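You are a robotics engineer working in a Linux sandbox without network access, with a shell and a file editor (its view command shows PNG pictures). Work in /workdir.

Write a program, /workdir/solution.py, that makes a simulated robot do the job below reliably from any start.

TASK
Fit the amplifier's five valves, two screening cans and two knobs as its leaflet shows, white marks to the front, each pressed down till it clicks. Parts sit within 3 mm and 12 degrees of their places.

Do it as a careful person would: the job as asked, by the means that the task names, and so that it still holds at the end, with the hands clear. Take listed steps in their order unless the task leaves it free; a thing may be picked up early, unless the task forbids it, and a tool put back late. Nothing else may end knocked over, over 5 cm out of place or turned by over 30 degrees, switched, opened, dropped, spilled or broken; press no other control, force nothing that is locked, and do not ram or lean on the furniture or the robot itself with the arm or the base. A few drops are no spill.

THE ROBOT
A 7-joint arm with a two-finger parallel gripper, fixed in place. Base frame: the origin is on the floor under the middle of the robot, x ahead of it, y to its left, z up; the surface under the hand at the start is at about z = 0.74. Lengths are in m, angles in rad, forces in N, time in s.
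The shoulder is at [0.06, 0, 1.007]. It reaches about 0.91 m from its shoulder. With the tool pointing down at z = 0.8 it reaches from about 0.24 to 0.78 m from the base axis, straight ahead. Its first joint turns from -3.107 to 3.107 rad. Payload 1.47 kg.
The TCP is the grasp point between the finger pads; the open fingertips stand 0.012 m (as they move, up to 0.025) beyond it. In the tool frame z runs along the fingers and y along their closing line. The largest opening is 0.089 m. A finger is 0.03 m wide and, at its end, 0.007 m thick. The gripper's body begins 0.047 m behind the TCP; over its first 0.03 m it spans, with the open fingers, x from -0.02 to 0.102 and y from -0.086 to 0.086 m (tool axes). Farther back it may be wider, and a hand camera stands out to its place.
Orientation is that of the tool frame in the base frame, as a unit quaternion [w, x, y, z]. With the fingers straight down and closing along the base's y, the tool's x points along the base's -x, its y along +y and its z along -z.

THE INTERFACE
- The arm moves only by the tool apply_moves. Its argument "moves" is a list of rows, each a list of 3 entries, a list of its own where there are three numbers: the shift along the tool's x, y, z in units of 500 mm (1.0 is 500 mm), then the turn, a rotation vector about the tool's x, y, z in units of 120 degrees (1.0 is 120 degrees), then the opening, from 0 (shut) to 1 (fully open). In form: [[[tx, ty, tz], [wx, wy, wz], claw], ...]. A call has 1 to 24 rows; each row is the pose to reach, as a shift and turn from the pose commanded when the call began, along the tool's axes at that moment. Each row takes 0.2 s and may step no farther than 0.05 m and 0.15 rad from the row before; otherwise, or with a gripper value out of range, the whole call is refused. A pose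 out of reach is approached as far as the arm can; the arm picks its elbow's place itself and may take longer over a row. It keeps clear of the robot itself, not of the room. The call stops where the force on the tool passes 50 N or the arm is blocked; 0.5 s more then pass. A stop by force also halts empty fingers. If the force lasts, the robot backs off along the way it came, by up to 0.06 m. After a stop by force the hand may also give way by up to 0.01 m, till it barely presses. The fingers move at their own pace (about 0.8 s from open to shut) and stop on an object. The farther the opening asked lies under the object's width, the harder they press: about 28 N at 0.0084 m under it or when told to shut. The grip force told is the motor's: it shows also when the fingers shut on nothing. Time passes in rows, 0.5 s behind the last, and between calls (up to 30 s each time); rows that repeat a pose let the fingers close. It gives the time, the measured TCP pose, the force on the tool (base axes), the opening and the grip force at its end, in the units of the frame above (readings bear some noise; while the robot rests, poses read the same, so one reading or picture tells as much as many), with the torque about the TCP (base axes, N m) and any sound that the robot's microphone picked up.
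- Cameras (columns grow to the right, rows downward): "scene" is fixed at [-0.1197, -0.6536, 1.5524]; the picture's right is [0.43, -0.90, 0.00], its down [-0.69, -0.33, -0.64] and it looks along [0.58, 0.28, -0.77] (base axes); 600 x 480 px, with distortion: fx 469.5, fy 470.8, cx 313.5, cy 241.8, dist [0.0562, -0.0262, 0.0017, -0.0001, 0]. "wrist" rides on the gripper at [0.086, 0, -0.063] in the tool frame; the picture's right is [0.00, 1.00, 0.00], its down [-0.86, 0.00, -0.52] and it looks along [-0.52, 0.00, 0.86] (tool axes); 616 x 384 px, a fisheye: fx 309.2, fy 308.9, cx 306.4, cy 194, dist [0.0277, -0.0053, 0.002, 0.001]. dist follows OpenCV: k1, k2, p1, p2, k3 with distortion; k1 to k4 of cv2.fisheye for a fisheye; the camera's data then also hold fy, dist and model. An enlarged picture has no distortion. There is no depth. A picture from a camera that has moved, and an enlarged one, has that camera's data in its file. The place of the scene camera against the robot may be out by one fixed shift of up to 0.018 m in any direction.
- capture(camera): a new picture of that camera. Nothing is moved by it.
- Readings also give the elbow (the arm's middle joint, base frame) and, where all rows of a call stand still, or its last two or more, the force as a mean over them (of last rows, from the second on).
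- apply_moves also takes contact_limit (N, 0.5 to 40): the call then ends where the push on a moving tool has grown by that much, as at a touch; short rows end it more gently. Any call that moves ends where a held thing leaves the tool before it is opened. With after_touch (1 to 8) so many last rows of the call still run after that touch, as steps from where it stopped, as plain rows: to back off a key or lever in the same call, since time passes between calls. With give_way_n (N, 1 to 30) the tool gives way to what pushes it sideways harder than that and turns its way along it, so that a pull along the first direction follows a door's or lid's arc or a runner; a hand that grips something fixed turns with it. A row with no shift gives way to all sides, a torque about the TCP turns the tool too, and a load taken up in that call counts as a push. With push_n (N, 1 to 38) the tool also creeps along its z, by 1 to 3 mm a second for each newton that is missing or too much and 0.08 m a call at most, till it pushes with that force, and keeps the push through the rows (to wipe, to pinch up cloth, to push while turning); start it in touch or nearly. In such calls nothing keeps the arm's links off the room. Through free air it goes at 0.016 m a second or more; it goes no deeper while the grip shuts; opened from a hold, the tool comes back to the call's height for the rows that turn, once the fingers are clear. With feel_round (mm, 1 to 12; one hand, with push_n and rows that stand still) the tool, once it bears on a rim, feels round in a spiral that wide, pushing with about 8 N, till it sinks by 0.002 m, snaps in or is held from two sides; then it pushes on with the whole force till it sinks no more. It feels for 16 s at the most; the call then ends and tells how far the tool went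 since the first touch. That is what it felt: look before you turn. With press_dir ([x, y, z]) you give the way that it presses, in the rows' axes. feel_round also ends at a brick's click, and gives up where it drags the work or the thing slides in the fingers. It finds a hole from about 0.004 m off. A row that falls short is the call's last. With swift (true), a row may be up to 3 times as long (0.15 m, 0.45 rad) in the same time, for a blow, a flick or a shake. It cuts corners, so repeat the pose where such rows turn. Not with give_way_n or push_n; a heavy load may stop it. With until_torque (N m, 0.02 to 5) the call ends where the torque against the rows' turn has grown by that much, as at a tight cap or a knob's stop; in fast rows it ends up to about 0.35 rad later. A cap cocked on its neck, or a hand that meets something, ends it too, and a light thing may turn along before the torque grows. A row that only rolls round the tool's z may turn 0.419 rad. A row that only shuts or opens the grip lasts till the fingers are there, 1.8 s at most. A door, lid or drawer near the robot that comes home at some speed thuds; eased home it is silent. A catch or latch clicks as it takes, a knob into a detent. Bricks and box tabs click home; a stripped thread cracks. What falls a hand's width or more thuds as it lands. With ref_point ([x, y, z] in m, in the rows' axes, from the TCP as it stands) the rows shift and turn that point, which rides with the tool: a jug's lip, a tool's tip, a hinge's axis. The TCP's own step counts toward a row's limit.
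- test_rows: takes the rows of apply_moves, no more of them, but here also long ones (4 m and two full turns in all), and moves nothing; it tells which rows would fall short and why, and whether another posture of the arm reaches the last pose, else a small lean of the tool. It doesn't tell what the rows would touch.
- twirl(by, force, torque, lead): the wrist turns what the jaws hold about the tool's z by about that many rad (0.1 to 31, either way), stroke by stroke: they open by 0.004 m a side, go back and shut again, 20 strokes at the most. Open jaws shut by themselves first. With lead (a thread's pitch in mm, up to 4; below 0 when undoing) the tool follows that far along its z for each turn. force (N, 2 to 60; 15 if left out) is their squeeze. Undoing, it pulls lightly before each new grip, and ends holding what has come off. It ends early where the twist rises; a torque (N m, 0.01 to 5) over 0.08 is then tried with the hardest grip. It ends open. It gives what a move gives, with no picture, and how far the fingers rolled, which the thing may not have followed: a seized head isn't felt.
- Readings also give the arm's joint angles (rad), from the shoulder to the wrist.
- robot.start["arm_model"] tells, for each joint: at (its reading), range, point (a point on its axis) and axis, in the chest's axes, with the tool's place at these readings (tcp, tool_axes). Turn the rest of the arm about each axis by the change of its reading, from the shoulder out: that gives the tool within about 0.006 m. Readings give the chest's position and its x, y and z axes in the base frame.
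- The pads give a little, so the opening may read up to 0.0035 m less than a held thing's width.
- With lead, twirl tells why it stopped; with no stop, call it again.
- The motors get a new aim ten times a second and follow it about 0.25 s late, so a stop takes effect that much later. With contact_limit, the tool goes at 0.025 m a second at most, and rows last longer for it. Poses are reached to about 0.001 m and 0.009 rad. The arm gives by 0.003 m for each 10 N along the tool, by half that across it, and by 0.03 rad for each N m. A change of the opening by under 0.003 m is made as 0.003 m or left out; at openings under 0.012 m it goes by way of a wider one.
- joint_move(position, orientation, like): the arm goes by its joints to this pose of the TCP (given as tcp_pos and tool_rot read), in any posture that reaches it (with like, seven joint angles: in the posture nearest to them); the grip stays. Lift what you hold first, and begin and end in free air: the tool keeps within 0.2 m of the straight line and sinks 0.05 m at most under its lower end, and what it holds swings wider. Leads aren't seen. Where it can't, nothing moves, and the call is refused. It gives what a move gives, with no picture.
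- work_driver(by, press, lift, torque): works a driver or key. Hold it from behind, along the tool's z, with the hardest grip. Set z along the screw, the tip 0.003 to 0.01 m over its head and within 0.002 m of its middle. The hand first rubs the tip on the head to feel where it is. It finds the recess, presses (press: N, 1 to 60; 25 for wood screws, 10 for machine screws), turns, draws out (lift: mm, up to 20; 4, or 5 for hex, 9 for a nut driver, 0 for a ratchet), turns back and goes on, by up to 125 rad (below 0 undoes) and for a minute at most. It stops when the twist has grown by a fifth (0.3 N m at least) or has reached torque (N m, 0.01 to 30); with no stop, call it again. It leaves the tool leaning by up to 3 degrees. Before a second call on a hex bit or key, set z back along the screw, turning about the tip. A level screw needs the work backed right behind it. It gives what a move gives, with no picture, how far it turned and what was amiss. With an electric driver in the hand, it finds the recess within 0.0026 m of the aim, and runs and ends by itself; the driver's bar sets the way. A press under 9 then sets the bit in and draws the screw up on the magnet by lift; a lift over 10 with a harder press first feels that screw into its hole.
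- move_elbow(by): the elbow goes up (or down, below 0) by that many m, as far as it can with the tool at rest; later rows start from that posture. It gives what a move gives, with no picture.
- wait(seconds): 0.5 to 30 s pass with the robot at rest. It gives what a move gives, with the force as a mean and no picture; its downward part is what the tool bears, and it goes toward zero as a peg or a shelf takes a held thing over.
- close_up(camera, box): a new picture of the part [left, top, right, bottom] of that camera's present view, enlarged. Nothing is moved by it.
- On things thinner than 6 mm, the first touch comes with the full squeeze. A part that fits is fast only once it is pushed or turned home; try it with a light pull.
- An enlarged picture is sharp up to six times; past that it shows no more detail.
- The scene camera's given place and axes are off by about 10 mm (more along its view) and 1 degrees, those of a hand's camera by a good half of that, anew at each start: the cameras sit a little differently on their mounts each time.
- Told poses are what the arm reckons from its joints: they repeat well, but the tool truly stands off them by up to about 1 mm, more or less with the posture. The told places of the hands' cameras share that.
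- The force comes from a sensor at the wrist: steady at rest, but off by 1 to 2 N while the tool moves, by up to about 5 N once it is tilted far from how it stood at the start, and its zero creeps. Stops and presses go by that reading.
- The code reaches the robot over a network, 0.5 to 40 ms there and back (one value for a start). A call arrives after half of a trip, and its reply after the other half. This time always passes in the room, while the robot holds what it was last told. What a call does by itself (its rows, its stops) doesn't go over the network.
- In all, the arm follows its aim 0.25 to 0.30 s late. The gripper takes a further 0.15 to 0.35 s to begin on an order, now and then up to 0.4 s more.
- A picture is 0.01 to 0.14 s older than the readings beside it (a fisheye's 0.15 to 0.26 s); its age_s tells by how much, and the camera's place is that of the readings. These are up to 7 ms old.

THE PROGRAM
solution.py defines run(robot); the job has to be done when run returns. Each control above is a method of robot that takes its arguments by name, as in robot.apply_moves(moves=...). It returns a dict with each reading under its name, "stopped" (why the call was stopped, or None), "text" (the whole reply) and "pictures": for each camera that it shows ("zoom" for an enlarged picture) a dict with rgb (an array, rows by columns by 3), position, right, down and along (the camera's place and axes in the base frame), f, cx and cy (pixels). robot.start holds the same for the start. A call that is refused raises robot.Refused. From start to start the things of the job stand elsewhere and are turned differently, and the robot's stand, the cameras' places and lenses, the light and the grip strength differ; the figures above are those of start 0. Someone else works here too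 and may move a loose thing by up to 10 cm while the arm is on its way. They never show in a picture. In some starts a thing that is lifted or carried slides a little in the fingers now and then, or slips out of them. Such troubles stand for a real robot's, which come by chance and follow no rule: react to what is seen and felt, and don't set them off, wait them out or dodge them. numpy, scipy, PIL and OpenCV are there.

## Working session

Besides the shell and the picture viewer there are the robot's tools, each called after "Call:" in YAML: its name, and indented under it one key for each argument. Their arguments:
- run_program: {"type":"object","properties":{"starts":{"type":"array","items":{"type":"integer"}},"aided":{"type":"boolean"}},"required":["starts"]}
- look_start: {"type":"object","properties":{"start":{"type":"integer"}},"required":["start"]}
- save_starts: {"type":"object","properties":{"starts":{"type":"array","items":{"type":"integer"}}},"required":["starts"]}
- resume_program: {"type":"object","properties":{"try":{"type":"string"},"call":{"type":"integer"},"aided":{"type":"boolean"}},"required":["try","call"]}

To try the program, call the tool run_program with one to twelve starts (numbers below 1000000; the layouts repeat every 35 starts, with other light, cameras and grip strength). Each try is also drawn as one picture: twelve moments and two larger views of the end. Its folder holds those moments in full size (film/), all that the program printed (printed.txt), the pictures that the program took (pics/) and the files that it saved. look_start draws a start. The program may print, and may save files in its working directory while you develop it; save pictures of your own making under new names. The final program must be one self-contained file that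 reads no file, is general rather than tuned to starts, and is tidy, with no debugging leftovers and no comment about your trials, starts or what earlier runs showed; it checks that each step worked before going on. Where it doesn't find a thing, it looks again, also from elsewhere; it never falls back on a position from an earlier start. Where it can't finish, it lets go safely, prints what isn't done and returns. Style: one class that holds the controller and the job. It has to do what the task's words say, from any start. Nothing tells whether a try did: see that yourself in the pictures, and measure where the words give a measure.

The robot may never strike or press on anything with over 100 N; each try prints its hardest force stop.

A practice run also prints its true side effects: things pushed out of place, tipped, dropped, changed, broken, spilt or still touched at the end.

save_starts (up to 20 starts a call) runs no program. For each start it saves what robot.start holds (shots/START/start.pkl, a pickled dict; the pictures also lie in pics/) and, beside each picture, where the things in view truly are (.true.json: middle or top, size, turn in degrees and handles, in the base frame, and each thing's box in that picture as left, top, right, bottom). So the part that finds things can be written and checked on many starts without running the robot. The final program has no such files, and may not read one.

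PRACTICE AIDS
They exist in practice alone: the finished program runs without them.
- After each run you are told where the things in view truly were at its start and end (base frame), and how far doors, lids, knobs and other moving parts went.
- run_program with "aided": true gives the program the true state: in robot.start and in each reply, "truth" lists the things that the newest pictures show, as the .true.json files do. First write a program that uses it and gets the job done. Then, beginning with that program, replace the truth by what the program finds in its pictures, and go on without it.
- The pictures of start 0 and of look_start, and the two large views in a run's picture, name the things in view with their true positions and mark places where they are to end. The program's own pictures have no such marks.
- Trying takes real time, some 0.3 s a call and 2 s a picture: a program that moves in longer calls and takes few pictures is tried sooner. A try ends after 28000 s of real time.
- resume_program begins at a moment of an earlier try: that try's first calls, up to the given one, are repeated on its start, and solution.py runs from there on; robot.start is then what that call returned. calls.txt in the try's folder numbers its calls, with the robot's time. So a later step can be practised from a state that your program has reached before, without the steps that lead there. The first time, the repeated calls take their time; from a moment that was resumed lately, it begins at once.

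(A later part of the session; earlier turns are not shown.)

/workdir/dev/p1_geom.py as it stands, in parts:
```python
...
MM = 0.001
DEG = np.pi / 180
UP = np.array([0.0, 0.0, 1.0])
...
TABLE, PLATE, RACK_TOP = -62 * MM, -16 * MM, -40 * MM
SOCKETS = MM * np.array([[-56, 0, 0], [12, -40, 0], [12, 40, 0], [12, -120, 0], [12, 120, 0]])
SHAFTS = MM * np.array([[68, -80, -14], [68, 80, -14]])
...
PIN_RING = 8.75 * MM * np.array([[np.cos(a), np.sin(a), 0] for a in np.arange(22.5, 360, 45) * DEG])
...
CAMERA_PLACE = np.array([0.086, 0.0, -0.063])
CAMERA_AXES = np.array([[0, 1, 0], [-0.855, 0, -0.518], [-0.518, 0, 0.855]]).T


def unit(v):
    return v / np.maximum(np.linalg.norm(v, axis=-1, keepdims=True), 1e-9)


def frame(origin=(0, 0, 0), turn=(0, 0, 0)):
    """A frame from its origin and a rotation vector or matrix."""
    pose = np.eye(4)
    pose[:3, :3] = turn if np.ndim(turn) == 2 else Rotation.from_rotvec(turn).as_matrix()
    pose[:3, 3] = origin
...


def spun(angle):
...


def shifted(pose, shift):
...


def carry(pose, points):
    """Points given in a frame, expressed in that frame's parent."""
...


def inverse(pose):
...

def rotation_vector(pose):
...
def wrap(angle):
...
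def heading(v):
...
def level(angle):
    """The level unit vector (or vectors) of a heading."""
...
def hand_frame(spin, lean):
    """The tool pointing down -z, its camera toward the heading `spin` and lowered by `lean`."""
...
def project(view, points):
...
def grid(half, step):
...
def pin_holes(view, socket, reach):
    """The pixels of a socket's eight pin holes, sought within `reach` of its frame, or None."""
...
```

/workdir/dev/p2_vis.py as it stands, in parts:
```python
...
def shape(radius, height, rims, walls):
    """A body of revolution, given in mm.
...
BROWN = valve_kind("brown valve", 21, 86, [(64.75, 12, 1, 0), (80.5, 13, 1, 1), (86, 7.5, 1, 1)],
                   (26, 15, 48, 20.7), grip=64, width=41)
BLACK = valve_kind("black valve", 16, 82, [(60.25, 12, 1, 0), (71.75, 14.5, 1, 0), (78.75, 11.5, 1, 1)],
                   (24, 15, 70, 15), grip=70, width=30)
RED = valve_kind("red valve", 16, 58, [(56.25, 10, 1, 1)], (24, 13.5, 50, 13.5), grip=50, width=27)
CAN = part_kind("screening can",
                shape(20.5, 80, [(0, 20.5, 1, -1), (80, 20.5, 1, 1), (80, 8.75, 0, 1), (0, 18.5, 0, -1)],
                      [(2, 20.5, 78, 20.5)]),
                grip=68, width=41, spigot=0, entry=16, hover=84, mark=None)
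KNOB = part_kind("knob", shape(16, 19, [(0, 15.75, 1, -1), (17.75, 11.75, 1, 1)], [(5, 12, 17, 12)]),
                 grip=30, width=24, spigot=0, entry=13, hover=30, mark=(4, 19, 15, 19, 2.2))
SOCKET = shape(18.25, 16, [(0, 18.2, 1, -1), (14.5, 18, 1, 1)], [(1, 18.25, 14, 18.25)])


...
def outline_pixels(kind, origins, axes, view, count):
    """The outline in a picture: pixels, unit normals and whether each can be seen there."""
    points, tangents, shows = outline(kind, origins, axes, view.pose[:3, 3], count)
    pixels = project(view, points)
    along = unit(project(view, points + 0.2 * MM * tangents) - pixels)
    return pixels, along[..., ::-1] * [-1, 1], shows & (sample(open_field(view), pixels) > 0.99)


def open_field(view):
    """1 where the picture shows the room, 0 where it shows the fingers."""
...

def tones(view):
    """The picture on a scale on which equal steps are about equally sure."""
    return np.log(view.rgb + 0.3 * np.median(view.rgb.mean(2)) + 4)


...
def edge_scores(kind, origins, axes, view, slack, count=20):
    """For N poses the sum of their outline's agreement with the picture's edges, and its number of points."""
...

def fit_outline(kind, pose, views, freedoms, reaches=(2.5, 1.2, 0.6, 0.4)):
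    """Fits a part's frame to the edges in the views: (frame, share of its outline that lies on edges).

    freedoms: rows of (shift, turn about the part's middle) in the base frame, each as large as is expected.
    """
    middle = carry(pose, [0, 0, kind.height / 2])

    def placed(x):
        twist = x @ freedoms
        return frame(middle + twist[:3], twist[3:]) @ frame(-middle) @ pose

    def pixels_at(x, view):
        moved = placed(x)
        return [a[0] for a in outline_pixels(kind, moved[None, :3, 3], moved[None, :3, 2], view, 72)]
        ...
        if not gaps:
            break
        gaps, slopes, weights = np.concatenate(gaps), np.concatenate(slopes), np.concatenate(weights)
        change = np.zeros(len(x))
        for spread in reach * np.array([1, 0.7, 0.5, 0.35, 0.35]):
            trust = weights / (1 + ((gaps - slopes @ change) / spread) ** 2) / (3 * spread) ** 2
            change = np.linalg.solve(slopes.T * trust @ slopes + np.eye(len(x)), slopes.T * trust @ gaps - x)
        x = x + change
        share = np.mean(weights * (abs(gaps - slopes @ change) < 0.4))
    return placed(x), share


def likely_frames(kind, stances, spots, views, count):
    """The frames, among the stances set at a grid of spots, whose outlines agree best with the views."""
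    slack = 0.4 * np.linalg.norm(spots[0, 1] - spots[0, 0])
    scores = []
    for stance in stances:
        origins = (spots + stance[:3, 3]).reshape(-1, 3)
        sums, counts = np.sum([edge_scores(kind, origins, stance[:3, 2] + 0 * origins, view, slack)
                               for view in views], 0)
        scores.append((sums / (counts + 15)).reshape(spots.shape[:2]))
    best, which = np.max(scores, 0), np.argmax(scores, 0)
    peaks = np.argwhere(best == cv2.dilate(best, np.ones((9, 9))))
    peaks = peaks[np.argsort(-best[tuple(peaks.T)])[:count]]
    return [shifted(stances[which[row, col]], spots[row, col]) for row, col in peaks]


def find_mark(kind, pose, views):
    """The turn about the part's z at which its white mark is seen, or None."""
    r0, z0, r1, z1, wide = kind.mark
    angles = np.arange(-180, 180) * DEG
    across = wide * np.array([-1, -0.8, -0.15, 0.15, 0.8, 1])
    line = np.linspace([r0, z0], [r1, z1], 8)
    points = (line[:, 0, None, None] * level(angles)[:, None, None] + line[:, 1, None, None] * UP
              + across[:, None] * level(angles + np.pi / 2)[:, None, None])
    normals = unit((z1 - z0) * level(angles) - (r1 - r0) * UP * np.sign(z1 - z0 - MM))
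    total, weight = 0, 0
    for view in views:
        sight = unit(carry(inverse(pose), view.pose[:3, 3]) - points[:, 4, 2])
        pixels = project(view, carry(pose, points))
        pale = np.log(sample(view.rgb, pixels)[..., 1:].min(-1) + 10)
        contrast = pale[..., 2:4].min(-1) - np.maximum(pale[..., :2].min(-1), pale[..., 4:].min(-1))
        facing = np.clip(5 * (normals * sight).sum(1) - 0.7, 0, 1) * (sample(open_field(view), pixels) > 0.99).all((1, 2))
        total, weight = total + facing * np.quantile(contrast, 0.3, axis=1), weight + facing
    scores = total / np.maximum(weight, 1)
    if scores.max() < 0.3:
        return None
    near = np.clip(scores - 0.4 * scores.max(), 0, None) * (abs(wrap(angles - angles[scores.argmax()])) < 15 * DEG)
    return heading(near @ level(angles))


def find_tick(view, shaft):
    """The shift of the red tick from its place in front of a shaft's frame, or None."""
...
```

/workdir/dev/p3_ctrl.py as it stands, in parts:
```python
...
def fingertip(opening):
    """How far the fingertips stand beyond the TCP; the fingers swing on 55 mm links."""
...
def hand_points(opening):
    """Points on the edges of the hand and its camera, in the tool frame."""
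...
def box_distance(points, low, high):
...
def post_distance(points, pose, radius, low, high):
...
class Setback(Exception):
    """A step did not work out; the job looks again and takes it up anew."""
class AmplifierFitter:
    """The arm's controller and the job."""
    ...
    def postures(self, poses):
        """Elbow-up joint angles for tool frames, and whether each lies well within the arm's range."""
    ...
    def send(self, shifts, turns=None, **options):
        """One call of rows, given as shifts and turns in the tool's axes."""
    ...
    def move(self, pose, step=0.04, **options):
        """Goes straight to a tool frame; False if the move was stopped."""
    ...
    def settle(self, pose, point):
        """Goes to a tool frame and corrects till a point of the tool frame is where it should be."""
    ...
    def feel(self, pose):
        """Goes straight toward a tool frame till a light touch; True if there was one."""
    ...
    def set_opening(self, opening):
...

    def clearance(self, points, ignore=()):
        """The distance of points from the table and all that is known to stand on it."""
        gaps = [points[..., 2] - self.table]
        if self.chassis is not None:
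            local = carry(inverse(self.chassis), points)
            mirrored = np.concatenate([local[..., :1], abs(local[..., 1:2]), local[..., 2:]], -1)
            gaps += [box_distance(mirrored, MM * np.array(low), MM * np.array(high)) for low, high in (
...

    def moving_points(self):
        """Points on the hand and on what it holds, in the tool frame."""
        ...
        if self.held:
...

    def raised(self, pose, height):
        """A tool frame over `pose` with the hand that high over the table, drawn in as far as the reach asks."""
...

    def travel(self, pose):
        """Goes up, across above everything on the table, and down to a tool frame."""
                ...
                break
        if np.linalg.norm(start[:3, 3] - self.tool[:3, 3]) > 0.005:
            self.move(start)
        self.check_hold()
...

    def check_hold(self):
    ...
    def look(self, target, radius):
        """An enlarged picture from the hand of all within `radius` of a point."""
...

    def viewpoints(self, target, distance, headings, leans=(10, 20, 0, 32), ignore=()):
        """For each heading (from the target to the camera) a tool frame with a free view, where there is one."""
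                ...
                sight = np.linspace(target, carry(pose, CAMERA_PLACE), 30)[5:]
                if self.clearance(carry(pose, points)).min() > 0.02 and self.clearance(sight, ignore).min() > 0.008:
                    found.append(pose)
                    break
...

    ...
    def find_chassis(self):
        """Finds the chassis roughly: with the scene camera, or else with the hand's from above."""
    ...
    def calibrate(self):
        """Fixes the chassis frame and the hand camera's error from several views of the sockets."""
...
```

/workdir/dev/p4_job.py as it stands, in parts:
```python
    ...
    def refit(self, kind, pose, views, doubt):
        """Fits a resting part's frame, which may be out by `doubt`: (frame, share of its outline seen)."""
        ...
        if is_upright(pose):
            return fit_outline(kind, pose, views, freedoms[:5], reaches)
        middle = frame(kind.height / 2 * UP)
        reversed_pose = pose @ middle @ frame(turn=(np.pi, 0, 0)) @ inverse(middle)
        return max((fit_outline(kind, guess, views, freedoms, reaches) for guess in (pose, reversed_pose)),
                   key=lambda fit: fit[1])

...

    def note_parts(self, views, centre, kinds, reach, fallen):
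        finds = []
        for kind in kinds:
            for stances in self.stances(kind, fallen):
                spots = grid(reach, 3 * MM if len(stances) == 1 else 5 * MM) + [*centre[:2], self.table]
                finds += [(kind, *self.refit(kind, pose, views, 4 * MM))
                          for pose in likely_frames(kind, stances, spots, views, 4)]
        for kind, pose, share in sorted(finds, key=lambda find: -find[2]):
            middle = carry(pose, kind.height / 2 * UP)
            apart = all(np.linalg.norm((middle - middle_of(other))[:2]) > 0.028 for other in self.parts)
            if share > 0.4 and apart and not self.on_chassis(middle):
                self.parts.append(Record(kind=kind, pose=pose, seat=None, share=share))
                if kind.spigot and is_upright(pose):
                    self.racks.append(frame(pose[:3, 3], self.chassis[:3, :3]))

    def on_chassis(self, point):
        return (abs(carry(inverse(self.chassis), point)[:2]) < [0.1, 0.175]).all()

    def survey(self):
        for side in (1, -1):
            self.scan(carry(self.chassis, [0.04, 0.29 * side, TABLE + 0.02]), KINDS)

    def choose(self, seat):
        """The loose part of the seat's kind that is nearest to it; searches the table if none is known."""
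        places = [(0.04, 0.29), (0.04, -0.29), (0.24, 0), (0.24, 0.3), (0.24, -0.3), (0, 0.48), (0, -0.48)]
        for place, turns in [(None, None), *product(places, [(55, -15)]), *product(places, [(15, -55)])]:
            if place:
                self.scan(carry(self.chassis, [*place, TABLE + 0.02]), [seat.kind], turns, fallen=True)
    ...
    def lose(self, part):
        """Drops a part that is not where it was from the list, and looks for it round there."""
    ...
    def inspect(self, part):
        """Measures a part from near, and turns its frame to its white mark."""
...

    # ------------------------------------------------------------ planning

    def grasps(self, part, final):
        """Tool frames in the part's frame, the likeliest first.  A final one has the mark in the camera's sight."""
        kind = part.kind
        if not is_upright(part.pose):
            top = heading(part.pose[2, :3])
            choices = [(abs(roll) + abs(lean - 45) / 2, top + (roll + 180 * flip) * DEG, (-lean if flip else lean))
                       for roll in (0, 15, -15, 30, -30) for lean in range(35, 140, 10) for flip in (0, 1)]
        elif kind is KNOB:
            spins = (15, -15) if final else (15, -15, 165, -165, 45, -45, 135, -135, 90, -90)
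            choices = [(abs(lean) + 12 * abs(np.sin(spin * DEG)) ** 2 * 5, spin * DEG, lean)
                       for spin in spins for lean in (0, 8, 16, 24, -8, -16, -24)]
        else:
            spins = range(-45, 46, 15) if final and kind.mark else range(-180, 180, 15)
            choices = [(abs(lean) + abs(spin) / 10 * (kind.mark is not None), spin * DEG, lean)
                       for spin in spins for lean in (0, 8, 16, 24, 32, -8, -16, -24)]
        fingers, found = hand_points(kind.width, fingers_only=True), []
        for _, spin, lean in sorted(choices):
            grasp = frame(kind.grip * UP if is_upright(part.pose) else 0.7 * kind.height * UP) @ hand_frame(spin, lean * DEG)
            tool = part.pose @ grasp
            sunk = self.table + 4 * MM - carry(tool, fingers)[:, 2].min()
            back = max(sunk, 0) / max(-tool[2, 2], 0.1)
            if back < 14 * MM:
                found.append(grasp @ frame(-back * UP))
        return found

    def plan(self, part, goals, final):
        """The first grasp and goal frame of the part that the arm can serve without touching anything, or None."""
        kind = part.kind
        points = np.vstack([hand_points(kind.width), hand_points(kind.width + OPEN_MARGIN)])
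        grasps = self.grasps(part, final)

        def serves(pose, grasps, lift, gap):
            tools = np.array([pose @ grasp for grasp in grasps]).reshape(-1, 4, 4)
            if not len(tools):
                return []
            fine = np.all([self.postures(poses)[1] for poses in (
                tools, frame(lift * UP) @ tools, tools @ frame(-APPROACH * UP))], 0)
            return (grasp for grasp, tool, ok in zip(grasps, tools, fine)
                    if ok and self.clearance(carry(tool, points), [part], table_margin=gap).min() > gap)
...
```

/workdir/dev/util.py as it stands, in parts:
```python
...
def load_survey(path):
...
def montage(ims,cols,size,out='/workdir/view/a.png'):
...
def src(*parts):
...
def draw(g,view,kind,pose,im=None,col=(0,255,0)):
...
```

```bash
cd /workdir; python - <<'E'
s=open('dev/p4_job.py').read()
a=s.index('    # ------------------------------------------------------------ planning')
s=s[:a]+'''    # ------------------------------------------------------------ planning

    def grasps(self, part):
        """Tool frames in the part's frame, the likeliest first."""
        kind, height = part.kind, part.kind.grip
        if not is_upright(part.pose):
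            top, height = heading(part.pose[2, :3]) / DEG, 0.7 * kind.height
            choices = [(abs(roll) + abs(lean - 45) / 2, top + roll + 90 - 90 * side, side * lean)
                       for roll in (0, 15, -15, 30, -30) for lean in range(35, 140, 10) for side in (1, -1)]
        elif kind is KNOB:
            choices = [(abs(lean) + 60 * np.sin(spin * DEG) ** 2, spin, lean)
                       for spin in (15, -15, 165, -165, 45, -45, 135, -135, 90, -90) for lean in LEANS]
        else:
            choices = [(abs(lean) + abs(spin) / 20, spin, lean) for spin in range(-180, 180, 15) for lean in LEANS]
        hand, found = hand_points(kind.width), []
        for _, spin, lean in sorted(choices):
            grasp = frame(height * UP) @ hand_frame(spin * DEG, lean * DEG)
            tool = part.pose @ grasp
            back = max(self.table + 4 * MM - carry(tool, hand)[:, 2].min(), 0) / max(-tool[2, 2], 0.1)
            if back < (3 if kind is KNOB else 14) * MM:
                found.append(grasp @ frame(-back * UP))
        return np.array(found)

    def plan(self, part, goals, final):
        """The first grasp and goal of a part that the arm can serve without touching anything, or None.

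        At a final goal the camera has to look from the front, where it sees the marks.
        """
        kind, goals, grasps = part.kind, np.array(goals).reshape(-1, 4, 4), self.grasps(part)
        hand = np.vstack([hand_points(kind.width), hand_points(kind.width + OPEN_MARGIN)])

        def reached(tools, lift):
            return np.all([self.postures(poses)[1] for poses in (
                tools, frame(lift * UP) @ tools, tools @ frame(-APPROACH * UP))], 0)

        def free(tool, gap):
            points = carry(tool, hand)
            return points[:, 2].min() > self.table + 2 * MM and self.clearance(points, [part]).min() > gap

        grasps = grasps[reached(part.pose @ grasps, 0.05)]
        for gap, grasp in product((10 * MM, 3 * MM), grasps):
            facing = (goals @ grasp)[:, :3, 0] @ self.chassis[:3, 0] / np.linalg.norm(grasp[:2, 0])
            fitting = goals[facing > np.cos(50 * DEG)] if final else goals
            if len(fitting) and free(part.pose @ grasp, gap):
                for goal in fitting[reached(fitting @ grasp, kind.hover)]:
                    if free(goal @ grasp, gap):
                        return grasp, goal
        return None

    def plan_fitting(self, part, seat):
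        turns = [0] if seat.kind.mark else np.arange(0, 360, 15) * DEG
        goals = [self.chassis @ frame(seat.place, (0, 0, turn)) for turn in turns]
        return self.plan(part, goals, final=True) if is_upright(part.pose) else None

    def free_spots(self, part):
        """Points where a part can be set down: an empty rack hole for a valve, else the table before the chassis."""
        others = [middle_of(other) for other in self.parts if other is not part]
        if part.kind.spigot:
            spots, room = [rack[:3, 3] for rack in self.racks], 0.04
        else:
            spots, room = carry(self.chassis, [[x, y, TABLE] for x in (0.17, 0.21) for y in np.linspace(-0.2, 0.2, 9)]), 0.1
        spots = [spot for spot in spots if all(np.linalg.norm((spot - other)[:2]) > room for other in others)]
        if part.kind.spigot:
            return sorted(spots, key=lambda spot: np.linalg.norm(spot - middle_of(part)))
        return sorted(spots, key=lambda spot: abs(np.linalg.norm((spot - self.shoulder)[:2]) - 0.42))[:4]

    def plan_relay(self, part):
        """A grasp and a place for a part that cannot be fitted as it is: upright and facing the front if possible."""
        spots, turns = self.free_spots(part), np.arange(0, 360, 15) * DEG
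        axis, front = part.pose[:3, 2], self.chassis[:3, 0]
        stood = frame(turn=unit(np.cross(axis, UP)) * np.arccos(np.clip(axis[2], -1, 1))) @ frame(turn=part.pose[:3, :3])
        upright = [frame(spot, (0, 0, turn)) @ stood for spot in spots for turn in turns]
        if is_upright(part.pose) and part.kind.mark:
            tiers = [[goal for goal in upright if goal[:3, 0] @ front > np.cos(off * DEG)] for off in (25, 70, 120)]
        else:
            tiers = [upright]
        if not is_upright(part.pose):
            spots = self.free_spots(Record(kind=CAN, pose=part.pose))
            lying = [frame(spot, (0, 0, turn)) @ shifted(part.pose, [0, 0, -self.table] - middle_of(part) * [1, 1, 0])
                     for spot in spots for turn in turns]
            tiers += [[goal for goal in lying if goal[:3, 2] @ front > np.cos(off * DEG)] for off in (50, 180)]
        for goals in tiers:
            if goals and (plan := self.plan(part, goals, final=False)):
                return plan
        raise Setback(f"the {part.kind.name} cannot be reached")

    # ------------------------------------------------------------ handling

    def pick(self, part, grasp):
        """Takes a part, following it with the camera till the fingers hold it."""
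        kind = part.kind
        self.opening = kind.width + OPEN_MARGIN
        self.travel(part.pose @ grasp @ frame(-APPROACH * UP))
        view = self.look(middle_of(part), 0.065)
        pose, share = self.refit(kind, part.pose, [view], 4 * MM)
        if share < 0.35 or pose[:3, 2] @ part.pose[:3, 2] < 0.9:
            self.lose(part)
        part.pose = pose
        self.settle(pose @ grasp @ frame(-APPROACH * UP), [0, 0, 0])
        if self.feel(pose @ grasp):
            self.let_go()
            self.lose(part)
        self.settle(pose @ grasp, [0, 0, 0])
        self.set_opening(0)
        if not kind.width - 6 * MM < self.width < kind.width + 9 * MM:
            self.let_go(kind)
            self.lose(part)
        self.held, part.in_hand = part, inverse(self.tool) @ pose
        self.measure_held(resting=True)

    def look_at_held(self):
        return self.look(carry(self.tool @ self.held.in_hand, [0, 0, 0.1 * self.held.kind.height]), 0.055)

    def measure_held(self, resting=False):
        """Measures how the part sits in the fingers, and returns the picture."""
        self.check_hold()
        part, view = self.held, self.look_at_held()
        kind, pose = part.kind, self.tool @ part.in_hand
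        closing = self.tool[:3, 1]
        sideways = unit(np.cross(closing, UP))
        shifts = MM * np.array([2 * sideways, 2 * closing, 0.3 * UP] if resting else [0.7 * sideways, 0.5 * closing, 4 * UP])
        turns = DEG * np.array([(1 if resting else 2) * closing, 0.5 * np.cross(closing, pose[:3, 2])])
        freedoms = np.block([[shifts, 0 * shifts], [0 * turns, turns]])
        fitted, share = fit_outline(kind, pose, [view], freedoms)
        if share < 0.55 and not resting:
            guesses = [shifted(self.tool @ frame(turn=(0, tilt * DEG, 0)) @ part.in_hand, -slide * MM * UP)
                       for slide in (0, 4, 8, 13, 18, 24) for tilt in (0, -5, 5)]
            fitted, share = max((fit_outline(kind, guess, [view], freedoms) for guess in guesses), key=lambda fit: fit[1])
        if share > 0.3:
            mark = find_mark(kind, fitted, [view]) if kind.mark and is_upright(pose) else None
            part.in_hand = inverse(self.tool) @ fitted @ spun(mark or 0)
        self.debug('held', resting, share, inverse(pose) @ self.tool @ part.in_hand, view, kind, fitted)
        return view

    def locate(self, view, goal, landmark):
        """Corrects a goal frame by what the picture shows of its socket, shaft or rack hole."""
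        if landmark == "pins":
            pixels = pin_holes(view, goal, 4 * MM)
            if pixels is None:
                return goal
            fit = least_squares(lambda x: (project(view, carry(goal, PIN_RING) + [*x, 0]) - pixels).ravel(), [0, 0], x_scale=MM)
            return shifted(goal, [*fit.x, 0])
        if landmark == "tick":
            shift = find_tick(view, goal)
            return goal if shift is None else shifted(goal, shift)
        if landmark is None:
            return goal
        doubt = 8 * MM if landmark is RACK_HOLE else 2 * MM
        view = masked(view, carry(self.tool, self.held_points()))
        guess = likely_frames(landmark, [frame(turn=goal[:3, :3])], grid(1.5 * doubt, doubt / 4) + goal[:3, 3], [view], 1)[0]
        fitted, share = fit_outline(landmark, guess, [view], np.diag([doubt, doubt, 0.2 * MM, 0, 0, 0])[:3])
        self.debug('landmark', '', share, inverse(goal) @ fitted, view, landmark, fitted)
        return fitted if share > 0.3 else goal

    def lower(self, goal, landmark, entry):
        """Brings the held part over a goal and feels it down to there; returns the goal as measured."""
        part = self.held
        kind, tip = part.kind, [0, 0, -part.kind.spigot]

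        def over(aim, height):
            return shifted(aim, height * UP) @ inverse(part.in_hand)

        self.travel(over(goal, kind.hover))
        for hops in HOPS:
            for _ in range(3):
                goal = self.locate(self.measure_held(), goal, landmark)
                change = np.linalg.norm(carry(over(goal, kind.hover) @ part.in_hand, tip) - carry(self.tool @ part.in_hand, tip))
                self.debug('goal', landmark, change, goal)
                if change < 2.5 * MM:
                    break
                self.settle(over(goal, kind.hover), carry(part.in_hand, tip))
            away = heading(self.tool[:3, 0])
            if kind.hover > entry + 0.04:
                self.settle(over(goal, kind.hover), carry(part.in_hand, tip))
                if self.feel(over(goal, entry + 5 * MM)):
                    continue
            for along, across, turn in hops:
                aim = shifted(goal, carry(spun(away), [along * MM, across * MM, 0])) @ spun(turn * DEG)
                self.settle(over(aim, entry + 4 * MM), carry(part.in_hand, tip))
                self.feel(over(aim, -6 * MM))
                self.check_hold()
                height = (self.tool @ part.in_hand)[2, 3] - goal[2, 3]
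                self.debug('hop', (along, across, turn), height, inverse(aim) @ self.tool @ part.in_hand)
                if height < 4.5 * MM:
                    return aim
            self.move(over(goal, kind.hover))
        raise Setback(f"the {kind.name} did not go in")

    def press(self, most):
        """Presses straight down in small steps till it clicks, and eases off; True if it clicked."""
        self.sounds, depth, zero = [], 0, self.force[2]
        down = -self.tool[2, :3]
        while depth < 0.036 and not self.clicked() and abs(self.force[2] - zero) < most:
            depth += 3 * MM
            stopped = not self.send([3 * MM * down])
            self.debug('press', depth, self.tool[2, 3], self.force)
            if stopped:
                break
        for _ in range(4):
            load = self.force[2] - zero
            if abs(load) > 2:
                self.send([-abs(load) / STIFFNESS * down] * 2)
        return self.clicked()

    def clicked(self):
        return any(word in sound for sound in self.sounds for word in ("snap", "click"))

    def let_go(self, kind=None):
        """Opens the fingers and draws the hand back."""
        if self.held:
            kind, self.held.pose = self.held.kind, self.tool @ self.held.in_hand
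        self.held = None
        if kind:
            self.set_opening(kind.width + OPEN_MARGIN)
        self.move(self.tool @ frame(-APPROACH * UP))

    def press_from_above(self, part):
        """Presses on a part's top with the shut fingers; True if it clicked."""
        top = carry(part.pose, part.kind.height * UP)
        hand, front = hand_points(0), heading(self.chassis[:3, 0])
        for lean, spin in product((0, 8, 16), (25, -25, 50, -50, 75, -75)):
            pose = frame(top) @ hand_frame(front + spin * DEG, lean * DEG) @ frame(-fingertip(0) * UP)
            if self.postures([pose, shifted(pose, 0.03 * UP)])[1].all() and self.clearance(carry(pose, hand), [part]).min() > 3 * MM:
                self.set_opening(0)
                self.travel(shifted(pose, 0.012 * UP))
                self.settle(shifted(pose, 0.012 * UP), [0, 0, 0])
                clicked = self.feel(shifted(pose, -0.008 * UP)) and self.press(42)
                self.move(shifted(pose, 0.03 * UP))
                return clicked
        return False

    # ------------------------------------------------------------ the job

    def fetch(self, seat):
        """Picks up a part for a seat, standing it up or turning it first if need be; returns its goal."""
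        part = self.choose(seat)
        for _ in range(5):
            self.inspect(part)
            plan = self.plan_fitting(part, seat)
            grasp, goal = plan or self.plan_relay(part)
            self.debug('plan', bool(plan), grasp, goal)
            self.pick(part, grasp)
            if plan:
                return goal
            in_rack = part.kind.spigot and is_upright(goal)
            self.lower(goal, RACK_HOLE if in_rack else None, part.kind.spigot if in_rack else 0)
            self.let_go()
        raise Setback(f"the {part.kind.name} could not be set up for fitting")

    def fit(self, seat):
        goal = self.fetch(seat)
        part = self.held
        self.lower(goal, seat.landmark, seat.kind.entry)
        clicked = self.press(24)
        self.let_go()
        part.seat = seat
        seat.done = clicked or self.press_from_above(part)

    def run(self):
        self.find_chassis()
        self.calibrate()
        self.survey()
        for seat in seats():
            for _ in range(3):
                try:
                    self.fit(seat)
                    break
                except Setback as trouble:
                    print(trouble)
                    if self.held:
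                        return
            print(seat.kind.name, seat.done)
        self.move(self.raised(self.tool, 0.2)[0])
'''
open('dev/p4_job.py','w').write(s)

s=open('dev/p2_vis.py').read()
s=s.replace('''SOCKET = shape(18.25, 16, [(0, 18.2, 1, -1), (14.5, 18, 1, 1)], [(1, 18.25, 14, 18.25)])
''','''KINDS = [BROWN, BLACK, RED, CAN, KNOB]
SEATED_RED = shape(18.25, 74, [(0, 18.2, 1, 0), (14.4, 18.2, 1, 0), (16.25, 15.75, 1, 0), (33.25, 16, 1, 0)],
                   [(1, 18.25, 14, 18.25), (17, 15.9, 32, 15.9), (40, 13.5, 66, 13.5)])
RACK_HOLE = shape(11, 0, [(0, 11, 0, 1)], [])


def seats():
    """The seats in the leaflet's order, each with the landmark that it is measured by."""
    rows = [*zip([BROWN, BLACK, BLACK, RED, RED], SOCKETS, ["pins"] * 5),
            *((CAN, socket + PLATE * UP, SEATED_RED) for socket in SOCKETS[3:]),
            *((KNOB, shaft, "tick") for shaft in SHAFTS)]
    return [Record(kind=kind, place=place, landmark=landmark, done=False) for kind, place, landmark in rows]


def is_upright(pose):
    return pose[2, 2] > 0.9


def middle_of(part):
    return carry(part.pose, part.kind.height / 2 * UP)
''')
s=s.replace('''def tones(view):''','''def masked(view, points):
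    """The view without the part of it that a body with these corner points hides."""
    free = open_field(view).copy()
    hull = cv2.convexHull(np.clip(project(view, points), -2e4, 2e4).astype(np.int32))
    cv2.fillConvexPoly(free, hull, 0)
    cv2.polylines(free, [hull], True, 0, 12)
    return Record(**{**vars(view), "free": free})


def tones(view):''')
open('dev/p2_vis.py','w').write(s)

s=open('dev/p1_geom.py').read()
s=s.replace('''CAMERA_AXES = np.array([[0, 1, 0], [-0.855, 0, -0.518], [-0.518, 0, 0.855]]).T
''','''CAMERA_AXES = np.array([[0, 1, 0], [-0.855, 0, -0.518], [-0.518, 0, 0.855]]).T
STIFFNESS = 1.6 / MM  # force per depth commanded beyond a touch

# Taking and fitting.
OPEN_MARGIN, APPROACH = 22 * MM, 50 * MM
LEANS = (0, 8, 16, 24, 32, -8, -16, -24)
HOPS = [  # rounds of tries at a seat: mm toward the camera, mm across, degrees
    [(0, 0, 0), (0.9, 0, 0), (-0.9, 0, 0)],
    [(0, 0, 5), (0, 0.9, 0), (0, -0.9, -5), (1.8, 0, 0), (-1.8, 0, 0)],
    [(1, 1, 0), (-1, -1, 0), (1, -1, 0), (-1, 1, 0), (2.7, 0, 0), (-2.7, 0, 0), (0, 1.9, 0), (0, -1.9, 0)]]
''')
open('dev/p1_geom.py','w').write(s)

s=open('dev/p3_ctrl.py').read()
a=s.index('    def moving_points'); b=s.index('    def raised')
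s=s[:a]+'''    def held_points(self):
        """Points on the held part, in the tool frame."""
        kind, ring = self.held.kind, level(np.arange(0, 360, 15) * DEG)
        rings = [kind.radius * ring + z * UP for z in np.linspace(0, kind.height, 4)]
        return carry(self.held.in_hand, np.vstack([*rings, 4 * MM * ring - kind.spigot * UP]))

    def moving_points(self):
        """Points on the hand and on what it holds, in the tool frame."""
        hand = hand_points(max(self.width, self.opening))
        return np.vstack([hand, self.held_points()]) if self.held else hand

'''+s[b:]
s=s.replace('''"""The distance of points from the table and all that is known to stand on it."""
        gaps = [points[..., 2] - self.table]''','''"""The distance of points from all that is known to stand on the table."""
        gaps = [np.full(points.shape[:-1], np.inf)]''')
s=s.replace("leans=(10, 20, 0, 32), ignore=()):","leans=(10, 20, 0, 32), ignore=(), free_sight=True):")
s=s.replace("""                if self.clearance(carry(pose, points)).min() > 0.02 and self.clearance(sight, ignore).min() > 0.008:
""","""                hidden = free_sight and self.clearance(sight, ignore).min() < 0.008
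                if self.clearance(carry(pose, points)).min() > 0.02 and not hidden:
""")
s=s.replace('''        if np.linalg.norm(start[:3, 3] - self.tool[:3, 3]) > 0.005:
            self.move(start)''','''        if np.linalg.norm(start[:3, 3] - self.tool[:3, 3]) > 0.005:
            self.move(start)''')
open('dev/p3_ctrl.py','w').write(s)
E
cat > dev/hook.py <<'E'


import time
np.set_printoptions(suppress=True,precision=2,linewidth=200)
def fmt(a):
    if isinstance(a,np.ndarray) and a.shape==(4,4): return f'[{(a[:3,3]*1e3).round(1)} {(rotation_vector(a)/DEG).round(1)}]'
    if isinstance(a,Record): return getattr(a,'name','shape')
    if isinstance(a,(float,np.floating)): return f'{a:.4f}'
    return str(a)
class Dev(AmplifierFitter):
    n=0; calls=0
    def log(self,*a):
        with open('log.txt','a') as f: print(f'{self.reply["clock"]:.0f}s c{self.calls}',*[fmt(x) for x in a],file=f)
    def note(self,reply):
        super().note(reply); self.calls+=1
        if reply.get('heard') or (reply['stopped'] and 'grown' not in reply['stopped']): self.log('REPLY',reply.get('heard'),reply['stopped'],self.tool,self.width,self.force)
    def picture(self,camera,box):
        self.calls+=1
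        return super().picture(camera,box)
    def debug(self,*a):
        if a[0] in('held','landmark'):
            view,kind,pose=a[-3:]; a=a[:-3]; self.n+=1
            im=np.ascontiguousarray(255*(view.rgb/255)**0.7*(0.6+0.4*open_field(view)[...,None]),np.float32)
            px,n,s=outline_pixels(kind,pose[None,:3,3],pose[None,:3,2],view,72)
            for p in px[0][s[0]]: cv2.circle(im,(int(p[0]*16),int(p[1]*16)),20,(0,255,0),-1,cv2.LINE_AA,4)
            cv2.imwrite(f'd{self.n:03d}_{a[0]}.jpg',im[...,::-1]); a+=(f'd{self.n}',self.width)
        if a[0]=='goal': a=a[:3]+(inverse(self.chassis)@a[3],)
        self.log(*a)
    def survey(self):
        self.log('chassis',self.chassis,'cam',self.camera_error)
        super().survey()
        for p in self.parts: self.log('part',p.kind,p.pose,p.share)
    def fit(self,seat):
        self.log('=== FIT',seat.kind,seat.place*1e3)
        try: super().fit(seat)
        except Setback as e: self.log('SETBACK',e); raise
def run(robot):
    Dev(robot).run()
E
cat > dev/build.sh <<'E'
cd /workdir/dev; cat p1_geom.py p2_vis.py p3_ctrl.py p4_job.py ${1:-hook.py} > ../solution.py; python -m py_compile ../solution.py
E
sh dev/build.sh
cat > dev/t9.py <<'E'
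from util import *
import time
g=src('p1_geom','p2_vis','p3_ctrl'); exec(open('dev/p1_geom.py').read()+open('dev/p2_vis.py').read()+open('dev/p3_ctrl.py').read()+open('dev/p4_job.py').read(),g); globals().update(g)
for f in sorted(glob.glob('runs/01[12]_start*/survey.pkl'))[int(sys.argv[1])::2]:
    s=int(f.split('start')[1].split('/')[0]); d=load_survey(f); t0=time.time()
    a=AmplifierFitter(Record(start=pickle.load(open(f'shots/{s}/start.pkl','rb')))); a.chassis=C=d['chassis']; a.table=C[2,3]+TABLE
    vs=[v for v in d['views'] if v.tag=='scan']
    for side,V in ((1,vs[:2]),(-1,vs[2:])): a.note_parts(V,carry(C,[0.04,0.29*side,TABLE]),KINDS,0.25,False)
    out=[]
    for p in a.parts:
        P=middle_of(p); tt=min(d['truth'],key=lambda t:np.linalg.norm(np.array(t['centre'][:2])-P[:2])); dd=np.linalg.norm(np.array(tt['centre'][:2])-P[:2])
        ex='' if is_upright(p.pose) else f" L{wrap(heading(p.pose[:3,2])-(tt['yaw']-180)*DEG)/DEG:.0f}"
        out.append(f"{p.kind.name[:3]}={tt['name'][:3]} {p.share:.2f} {dd*1e3:.0f}{ex}")
    print(s,len(out),f'{time.time()-t0:.0f}s',' | '.join(out),flush=True)
E
export OMP_NUM_THREADS=1 OPENBLAS_NUM_THREADS=1; python dev/t9.py 0 & python dev/t9.py 1; wait
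```

```text
0 9 27s kno=poi 0.85 2 | bla=bla 0.81 1 | scr=scr 0.59 248 L-85 | red=red 0.59 1 | bla=bla 0.79 2 | scr=scr 0.77 2 | bro=bro 0.72 2 | kno=poi 0.68 2 | red=red 0.62 2
26 13 28s scr=scr 0.86 1 | bla=bla 0.80 1 | kno=poi 0.78 2 | red=red 0.72 1 | scr=bla 0.66 115 L-122 | scr=scr 0.86 1 | bla=bla 0.85 1 | kno=poi 0.79 1 | bro=bro 0.76 0 | red=red 0.71 1 | bro=amp 0.53 185 | scr=amp 0.44 133 L169 | bro=amp 0.44 217
13 13 27s scr=scr 0.79 2 L0 | bla=bla 0.75 1 | red=red 0.64 1 | scr=amp 0.60 102 L-179 | kno=poi 0.60 2 | kno=bla 0.46 37 | scr=scr 0.46 130 L-180 | bro=bro 0.76 1 | scr=scr 0.75 1 L-0 | bla=bla 0.71 1 | kno=poi 0.71 2 | red=red 0.65 2 | scr=amp 0.52 177 L-17
11 12 28s scr=scr 0.80 1 | bla=bla 0.71 2 | scr=amp 0.66 124 L-130 | kno=poi 0.54 2 | red=red 0.51 2 | bla=bla 0.46 198 | scr=scr 0.77 1 L0 | bro=bro 0.72 1 | kno=poi 0.68 0 | bla=bla 0.67 1 | red=red 0.64 1 | scr=amp 0.45 124 L128
28 15 28s kno=poi 0.78 1 | scr=scr 0.76 1 | bla=bla 0.74 2 | scr=amp 0.70 117 L-171 | red=red 0.67 1 | bro=amp 0.49 80 | scr=bla 0.47 144 L-138 | scr=scr 0.90 1 L0 | bro=bro 0.76 1 | bla=bla 0.73 1 | red=red 0.67 1 | kno=poi 0.63 1 | scr=amp 0.57 127 L-55 | scr=bro 0.42 136 | scr=bro 0.42 156 L-26
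17 12 27s scr=scr 0.77 1 | kno=poi 0.75 1 | bla=bla 0.75 0 | scr=amp 0.50 143 L-175 | red=red 0.48 0 | red=bla 0.44 170 | bla=bla 0.73 0 | bro=bro 0.71 0 | kno=poi 0.70 1 | scr=scr 0.69 0 L0 | red=red 0.67 0 | scr=red 0.48 29 L-54
30 12 28s scr=scr 0.76 1 L1 | kno=poi 0.53 2 | bla=bla 0.53 1 | scr=red 0.48 13 L-125 | scr=amp 0.46 122 L-125 | kno=bla 0.43 37 | bla=bla 0.77 1 | bro=bro 0.70 1 | kno=poi 0.67 1 | scr=amp 0.58 122 L126 | red=red 0.54 0 | scr=scr 0.40 6 L5
3 10 27s scr=scr 0.81 1 | kno=poi 0.76 1 | bla=bla 0.74 1 | red=red 0.56 0 | bla=bla 0.83 1 | scr=scr 0.82 1 | kno=poi 0.77 2 | bro=bro 0.72 1 | red=red 0.70 1 | scr=amp 0.53 192 L162
32 15 27s kno=poi 0.82 2 | scr=scr 0.75 0 | bla=bla 0.71 1 | scr=amp 0.58 72 L-169 | red=red 0.53 1 | scr=bla 0.45 142 L-133 | scr=amp 0.40 105 | scr=scr 0.82 1 L0 | bro=bro 0.77 1 | bla=bla 0.69 1 | kno=poi 0.65 1 | red=red 0.63 1 | scr=amp 0.62 124 L-52 | scr=scr 0.57 151 L-24 | bla=poi 0.47 230
5 11 28s bla=bla 0.74 1 | scr=scr 0.73 1 | kno=poi 0.72 2 | scr=amp 0.72 132 L-180 | red=red 0.54 1 | bla=bla 0.40 171 | bro=bro 0.71 1 | kno=poi 0.68 2 | bla=bla 0.66 1 | scr=scr 0.64 1 | red=red 0.55 1
8 13 27s scr=scr 0.83 1 | kno=poi 0.74 2 | scr=amp 0.74 48 L178 | bla=bla 0.70 1 | scr=amp 0.62 151 L0 | red=red 0.56 1 | scr=bla 0.43 109 L44 | bla=bla 0.74 1 | bro=bro 0.70 1 | scr=scr 0.59 1 | red=red 0.57 1 | scr=amp 0.51 120 L148 | scr=amp 0.49 123 L-37
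9 10 28s bla=bla 0.77 1 | scr=scr 0.76 1 | kno=poi 0.75 1 | red=red 0.60 1 | scr=scr 0.44 157 L-4 | scr=scr 0.82 1 | bro=bro 0.80 1 | bla=bla 0.74 1 | red=red 0.53 1 | kno=poi 0.51 1
```

```bash
cd /workdir; python - <<'E'
s=open('dev/p2_vis.py').read()
s=s.replace('''    """The outline in a picture: pixels, unit normals and whether each can be seen there."""''','''    """The outline in a picture: pixels, unit normals and whether each can be seen there."""''')
s=s.replace("        share = np.mean(weights * (abs(gaps - slopes @ change) < 0.4))\n","        share = np.sum(weights * (abs(gaps - slopes @ change) < 0.4)) / max(len(gaps), least * len(views))\n")
s=s.replace("def fit_outline(kind, pose, views, freedoms, reaches=(2.5, 1.2, 0.6, 0.4)):","def fit_outline(kind, pose, views, freedoms, reaches=(2.5, 1.2, 0.6, 0.4), least=30):")
s=s.replace("""each as large as is expected.
""","""each as large as is expected.
    least: the share is reckoned of at least so many points a view.
""")
open('dev/p2_vis.py','w').write(s)
s=open('dev/p4_job.py').read()
s=s.replace("return fit_outline(kind, pose, views, freedoms[:5], reaches)","return fit_outline(kind, pose, views, freedoms[:5], reaches, 80)")
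s=s.replace("return max((fit_outline(kind, guess, views, freedoms, reaches) for","return max((fit_outline(kind, guess, views, freedoms, reaches, 80) for")
a=s.index('    def note_parts'); b=s.index('    def survey')
s=s[:a]+'''    def note_parts(self, views, centre, kinds, reach, fallen):
        finds = []
        for kind in kinds:
            for stances in self.stances(kind, fallen):
                step = 3 * MM if len(stances) == 1 else 5 * MM
                spots = grid(reach, step) + [*centre[:2], self.table]
                eyes = np.array([view.pose[:3, 3] for view in views])
                sights = np.linspace(spots + 0.03 * UP, eyes[:, None, None] + 0 * spots[None], 12)[:8] if 0 else None
                open_spots = self.in_sight(spots + 0.03 * UP, views)
                finds += [(kind, *self.refit(kind, pose, views, 4 * MM if len(stances) == 1 else 6 * MM))
                          for pose in likely_frames(kind, stances, spots, views, 4, open_spots)]
        for kind, pose, share in sorted(finds, key=lambda find: -find[2]):
            middle = carry(pose, kind.height / 2 * UP)
            apart = all(np.linalg.norm((middle - middle_of(other))[:2]) > 0.028 for other in self.parts)
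            if share > 0.4 and apart:
                self.parts.append(Record(kind=kind, pose=pose, seat=None, share=share))
                if kind.spigot and is_upright(pose):
                    self.racks.append(frame(pose[:3, 3], self.chassis[:3, :3]))

    def in_sight(self, points, views):
        """Whether points lie clear of the chassis and the leaflet, and are not hidden by them from the views."""
        seen = self.fixed_clearance(points) > 0.015
        for view, share in product(views, np.linspace(0.07, 0.5, 7)):
            seen &= self.fixed_clearance(points + share * (view.pose[:3, 3] - points)) > -0.01
        return seen

'''+s[b:]
s=s.replace('''                eyes = np.array([view.pose[:3, 3] for view in views])
                sights = np.linspace(spots + 0.03 * UP, eyes[:, None, None] + 0 * spots[None], 12)[:8] if 0 else None
''','')
open('dev/p4_job.py','w').write(s)

s=open('dev/p2_vis.py').read()
a=s.index('def likely_frames'); b=s.index('def find_mark')
s=s[:a]+'''def likely_frames(kind, stances, spots, views, count, allowed=None):
    """The frames, among the stances set at a grid of spots, whose outlines agree best with the views."""
    slack = 0.4 * np.linalg.norm(spots[0, 1] - spots[0, 0])
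    allowed = np.ones(spots.shape[:2], bool) if allowed is None else allowed
    scores = np.full((len(stances), *allowed.shape), -1.0)
    for stance, score in zip(stances, scores):
        origins = spots[allowed] + stance[:3, 3]
        if len(origins):
            sums, counts = np.sum([edge_scores(kind, origins, stance[:3, 2] + 0 * origins, view, slack)
                                   for view in views], 0)
            score[allowed] = sums / (counts + 15)
    best, which = scores.max(0), scores.argmax(0)
    peaks = np.argwhere((best == cv2.dilate(best, np.ones((9, 9)))) & allowed)
    peaks = peaks[np.argsort(-best[tuple(peaks.T)])[:count]]
    return [shifted(stances[which[row, col]], spots[row, col]) for row, col in peaks]


'''+s[b:]
open('dev/p2_vis.py','w').write(s)

s=open('dev/p3_ctrl.py').read()
a=s.index('    def clearance'); b=s.index('    def held_points')
s=s[:a]+'''    def fixed_clearance(self, points):
        """The distance of points from the chassis, its transformers and the leaflet behind it."""
        if self.chassis is None:
            return np.full(points.shape[:-1], np.inf)
        local = carry(inverse(self.chassis), points)
        local[..., 1] = abs(local[..., 1])
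        leaflet_face = (local[..., 0] + 0.135) * 0.92 + (local[..., 2] - TABLE) * 0.39
        return np.minimum.reduce([box_distance(local, MM * np.array((-97, -99, -99)), MM * np.array((97, 172, -15))),
                                  box_distance(local, MM * np.array((-95, 68, -70)), MM * np.array((-30, 150, 42))),
                                  np.maximum.reduce([leaflet_face, local[..., 2] - 0.21, local[..., 1] - 0.29])])

    def clearance(self, points, ignore=()):
        """The distance of points from all that is known to stand on the table."""
        gaps = [self.fixed_clearance(points)]
        if self.chassis is not None:
            gaps += [post_distance(points, self.chassis @ frame(socket), 18 * MM, PLATE, 0) for socket in SOCKETS]
        gaps += [box_distance(carry(inverse(place), points), (-0.04, -0.034, -0.03), (0.04, 0.034, 0))
                 for place in self.racks]
        gaps += [post_distance(points, part.pose, part.kind.radius, 0, part.kind.height)
                 for part in self.parts if part is not self.held and not any(part is other for other in ignore)]
        return np.minimum.reduce(gaps)

'''+s[b:]
open('dev/p3_ctrl.py','w').write(s)
s=open('dev/t9.py').read()
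s=s.replace("    out=[]\n","""    out=[]
    ims=[np.ascontiguousarray(v.rgb.copy()) for v in vs]
    for im,v in zip(ims,vs):
        for p in a.parts: draw(g,v,p.kind,p.pose,im)
    montage(ims,4,480,f'view/scan{s}.png')
""")
open('dev/t9.py','w').write(s)
E
export OMP_NUM_THREADS=1 OPENBLAS_NUM_THREADS=1; python dev/t9.py 0 & python dev/t9.py 1; wait
```

```text
0 9 22s kno=poi 0.85 2 | bla=bla 0.81 1 | red=red 0.59 1 | bla=bla 0.79 2 | scr=scr 0.77 2 | bro=bro 0.72 2 | kno=poi 0.68 2 | red=red 0.62 2 | scr=scr 0.47 281 L-61
26 11 23s scr=scr 0.86 1 | bla=bla 0.80 1 | kno=poi 0.78 2 | red=red 0.72 1 | scr=bla 0.47 63 L-121 | scr=sho 0.43 11 L-91 | scr=scr 0.86 1 | bla=bla 0.85 1 | kno=poi 0.79 1 | bro=bro 0.76 0 | red=red 0.71 1
11 10 24s scr=scr 0.80 1 | bla=bla 0.71 2 | kno=poi 0.54 2 | red=red 0.51 2 | scr=sho 0.43 14 L-90 | scr=scr 0.77 1 L0 | bro=bro 0.72 1 | kno=poi 0.68 0 | bla=bla 0.67 1 | red=red 0.64 1
13 10 23s scr=scr 0.80 2 L0 | bla=bla 0.75 1 | red=red 0.64 1 | kno=poi 0.60 2 | kno=bla 0.46 37 | bro=bro 0.76 1 | scr=scr 0.75 1 L-0 | bla=bla 0.71 1 | kno=poi 0.71 2 | red=red 0.65 2
17 11 22s scr=scr 0.77 1 | kno=poi 0.75 1 | bla=bla 0.75 0 | scr=bla 0.48 152 L58 | red=red 0.48 0 | bla=bla 0.73 0 | bro=bro 0.71 0 | kno=poi 0.70 1 | scr=scr 0.69 0 L0 | red=red 0.67 0 | scr=red 0.45 29 L-54
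28 9 22s kno=poi 0.78 1 | scr=scr 0.76 1 | bla=bla 0.74 2 | red=red 0.67 1 | scr=scr 0.90 1 L0 | bro=bro 0.76 1 | bla=bla 0.73 1 | red=red 0.67 1 | kno=poi 0.63 1
30 11 22s scr=scr 0.76 1 L1 | kno=poi 0.53 2 | bla=bla 0.53 1 | scr=bla 0.50 121 L-134 | scr=red 0.46 13 L-125 | kno=bla 0.43 37 | bla=bla 0.77 1 | bro=bro 0.70 1 | kno=poi 0.67 1 | scr=scr 0.59 1 L-1 | red=red 0.54 0
3 9 23s scr=scr 0.81 1 | kno=poi 0.76 1 | bla=bla 0.74 1 | red=red 0.56 0 | bla=bla 0.83 1 | scr=scr 0.82 1 | kno=poi 0.77 2 | bro=bro 0.72 1 | red=red 0.70 1
32 9 22s kno=poi 0.82 2 | scr=scr 0.75 0 | bla=bla 0.71 1 | red=red 0.53 1 | scr=scr 0.82 1 L0 | bro=bro 0.77 1 | bla=bla 0.69 1 | kno=poi 0.65 1 | red=red 0.63 1
5 10 22s bla=bla 0.74 1 | scr=scr 0.73 1 | kno=poi 0.72 2 | red=red 0.54 1 | scr=sho 0.44 14 L90 | bro=bro 0.71 1 | kno=poi 0.68 2 | bla=bla 0.66 1 | scr=scr 0.64 1 | red=red 0.55 1
9 10 22s bla=bla 0.77 1 | scr=scr 0.76 1 | kno=poi 0.75 1 | red=red 0.60 1 | scr=scr 0.82 1 | bro=bro 0.80 1 | bla=bla 0.74 1 | red=red 0.53 1 | kno=poi 0.51 1 | scr=bla 0.44 33 L40
8 9 22s scr=scr 0.83 1 | kno=poi 0.74 2 | bla=bla 0.70 1 | red=red 0.56 1 | bla=bla 0.74 1 | bro=bro 0.70 1 | scr=scr 0.59 1 | red=red 0.57 1 | scr=red 0.43 28 L125
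```

```bash
cd /workdir; python -c "
import cv2,numpy as np
cv2.imwrite('view/a.png',np.vstack([cv2.imread(f'view/scan{s}.png') for s in (0,30,17)]))"
```

```text
(no output)
```

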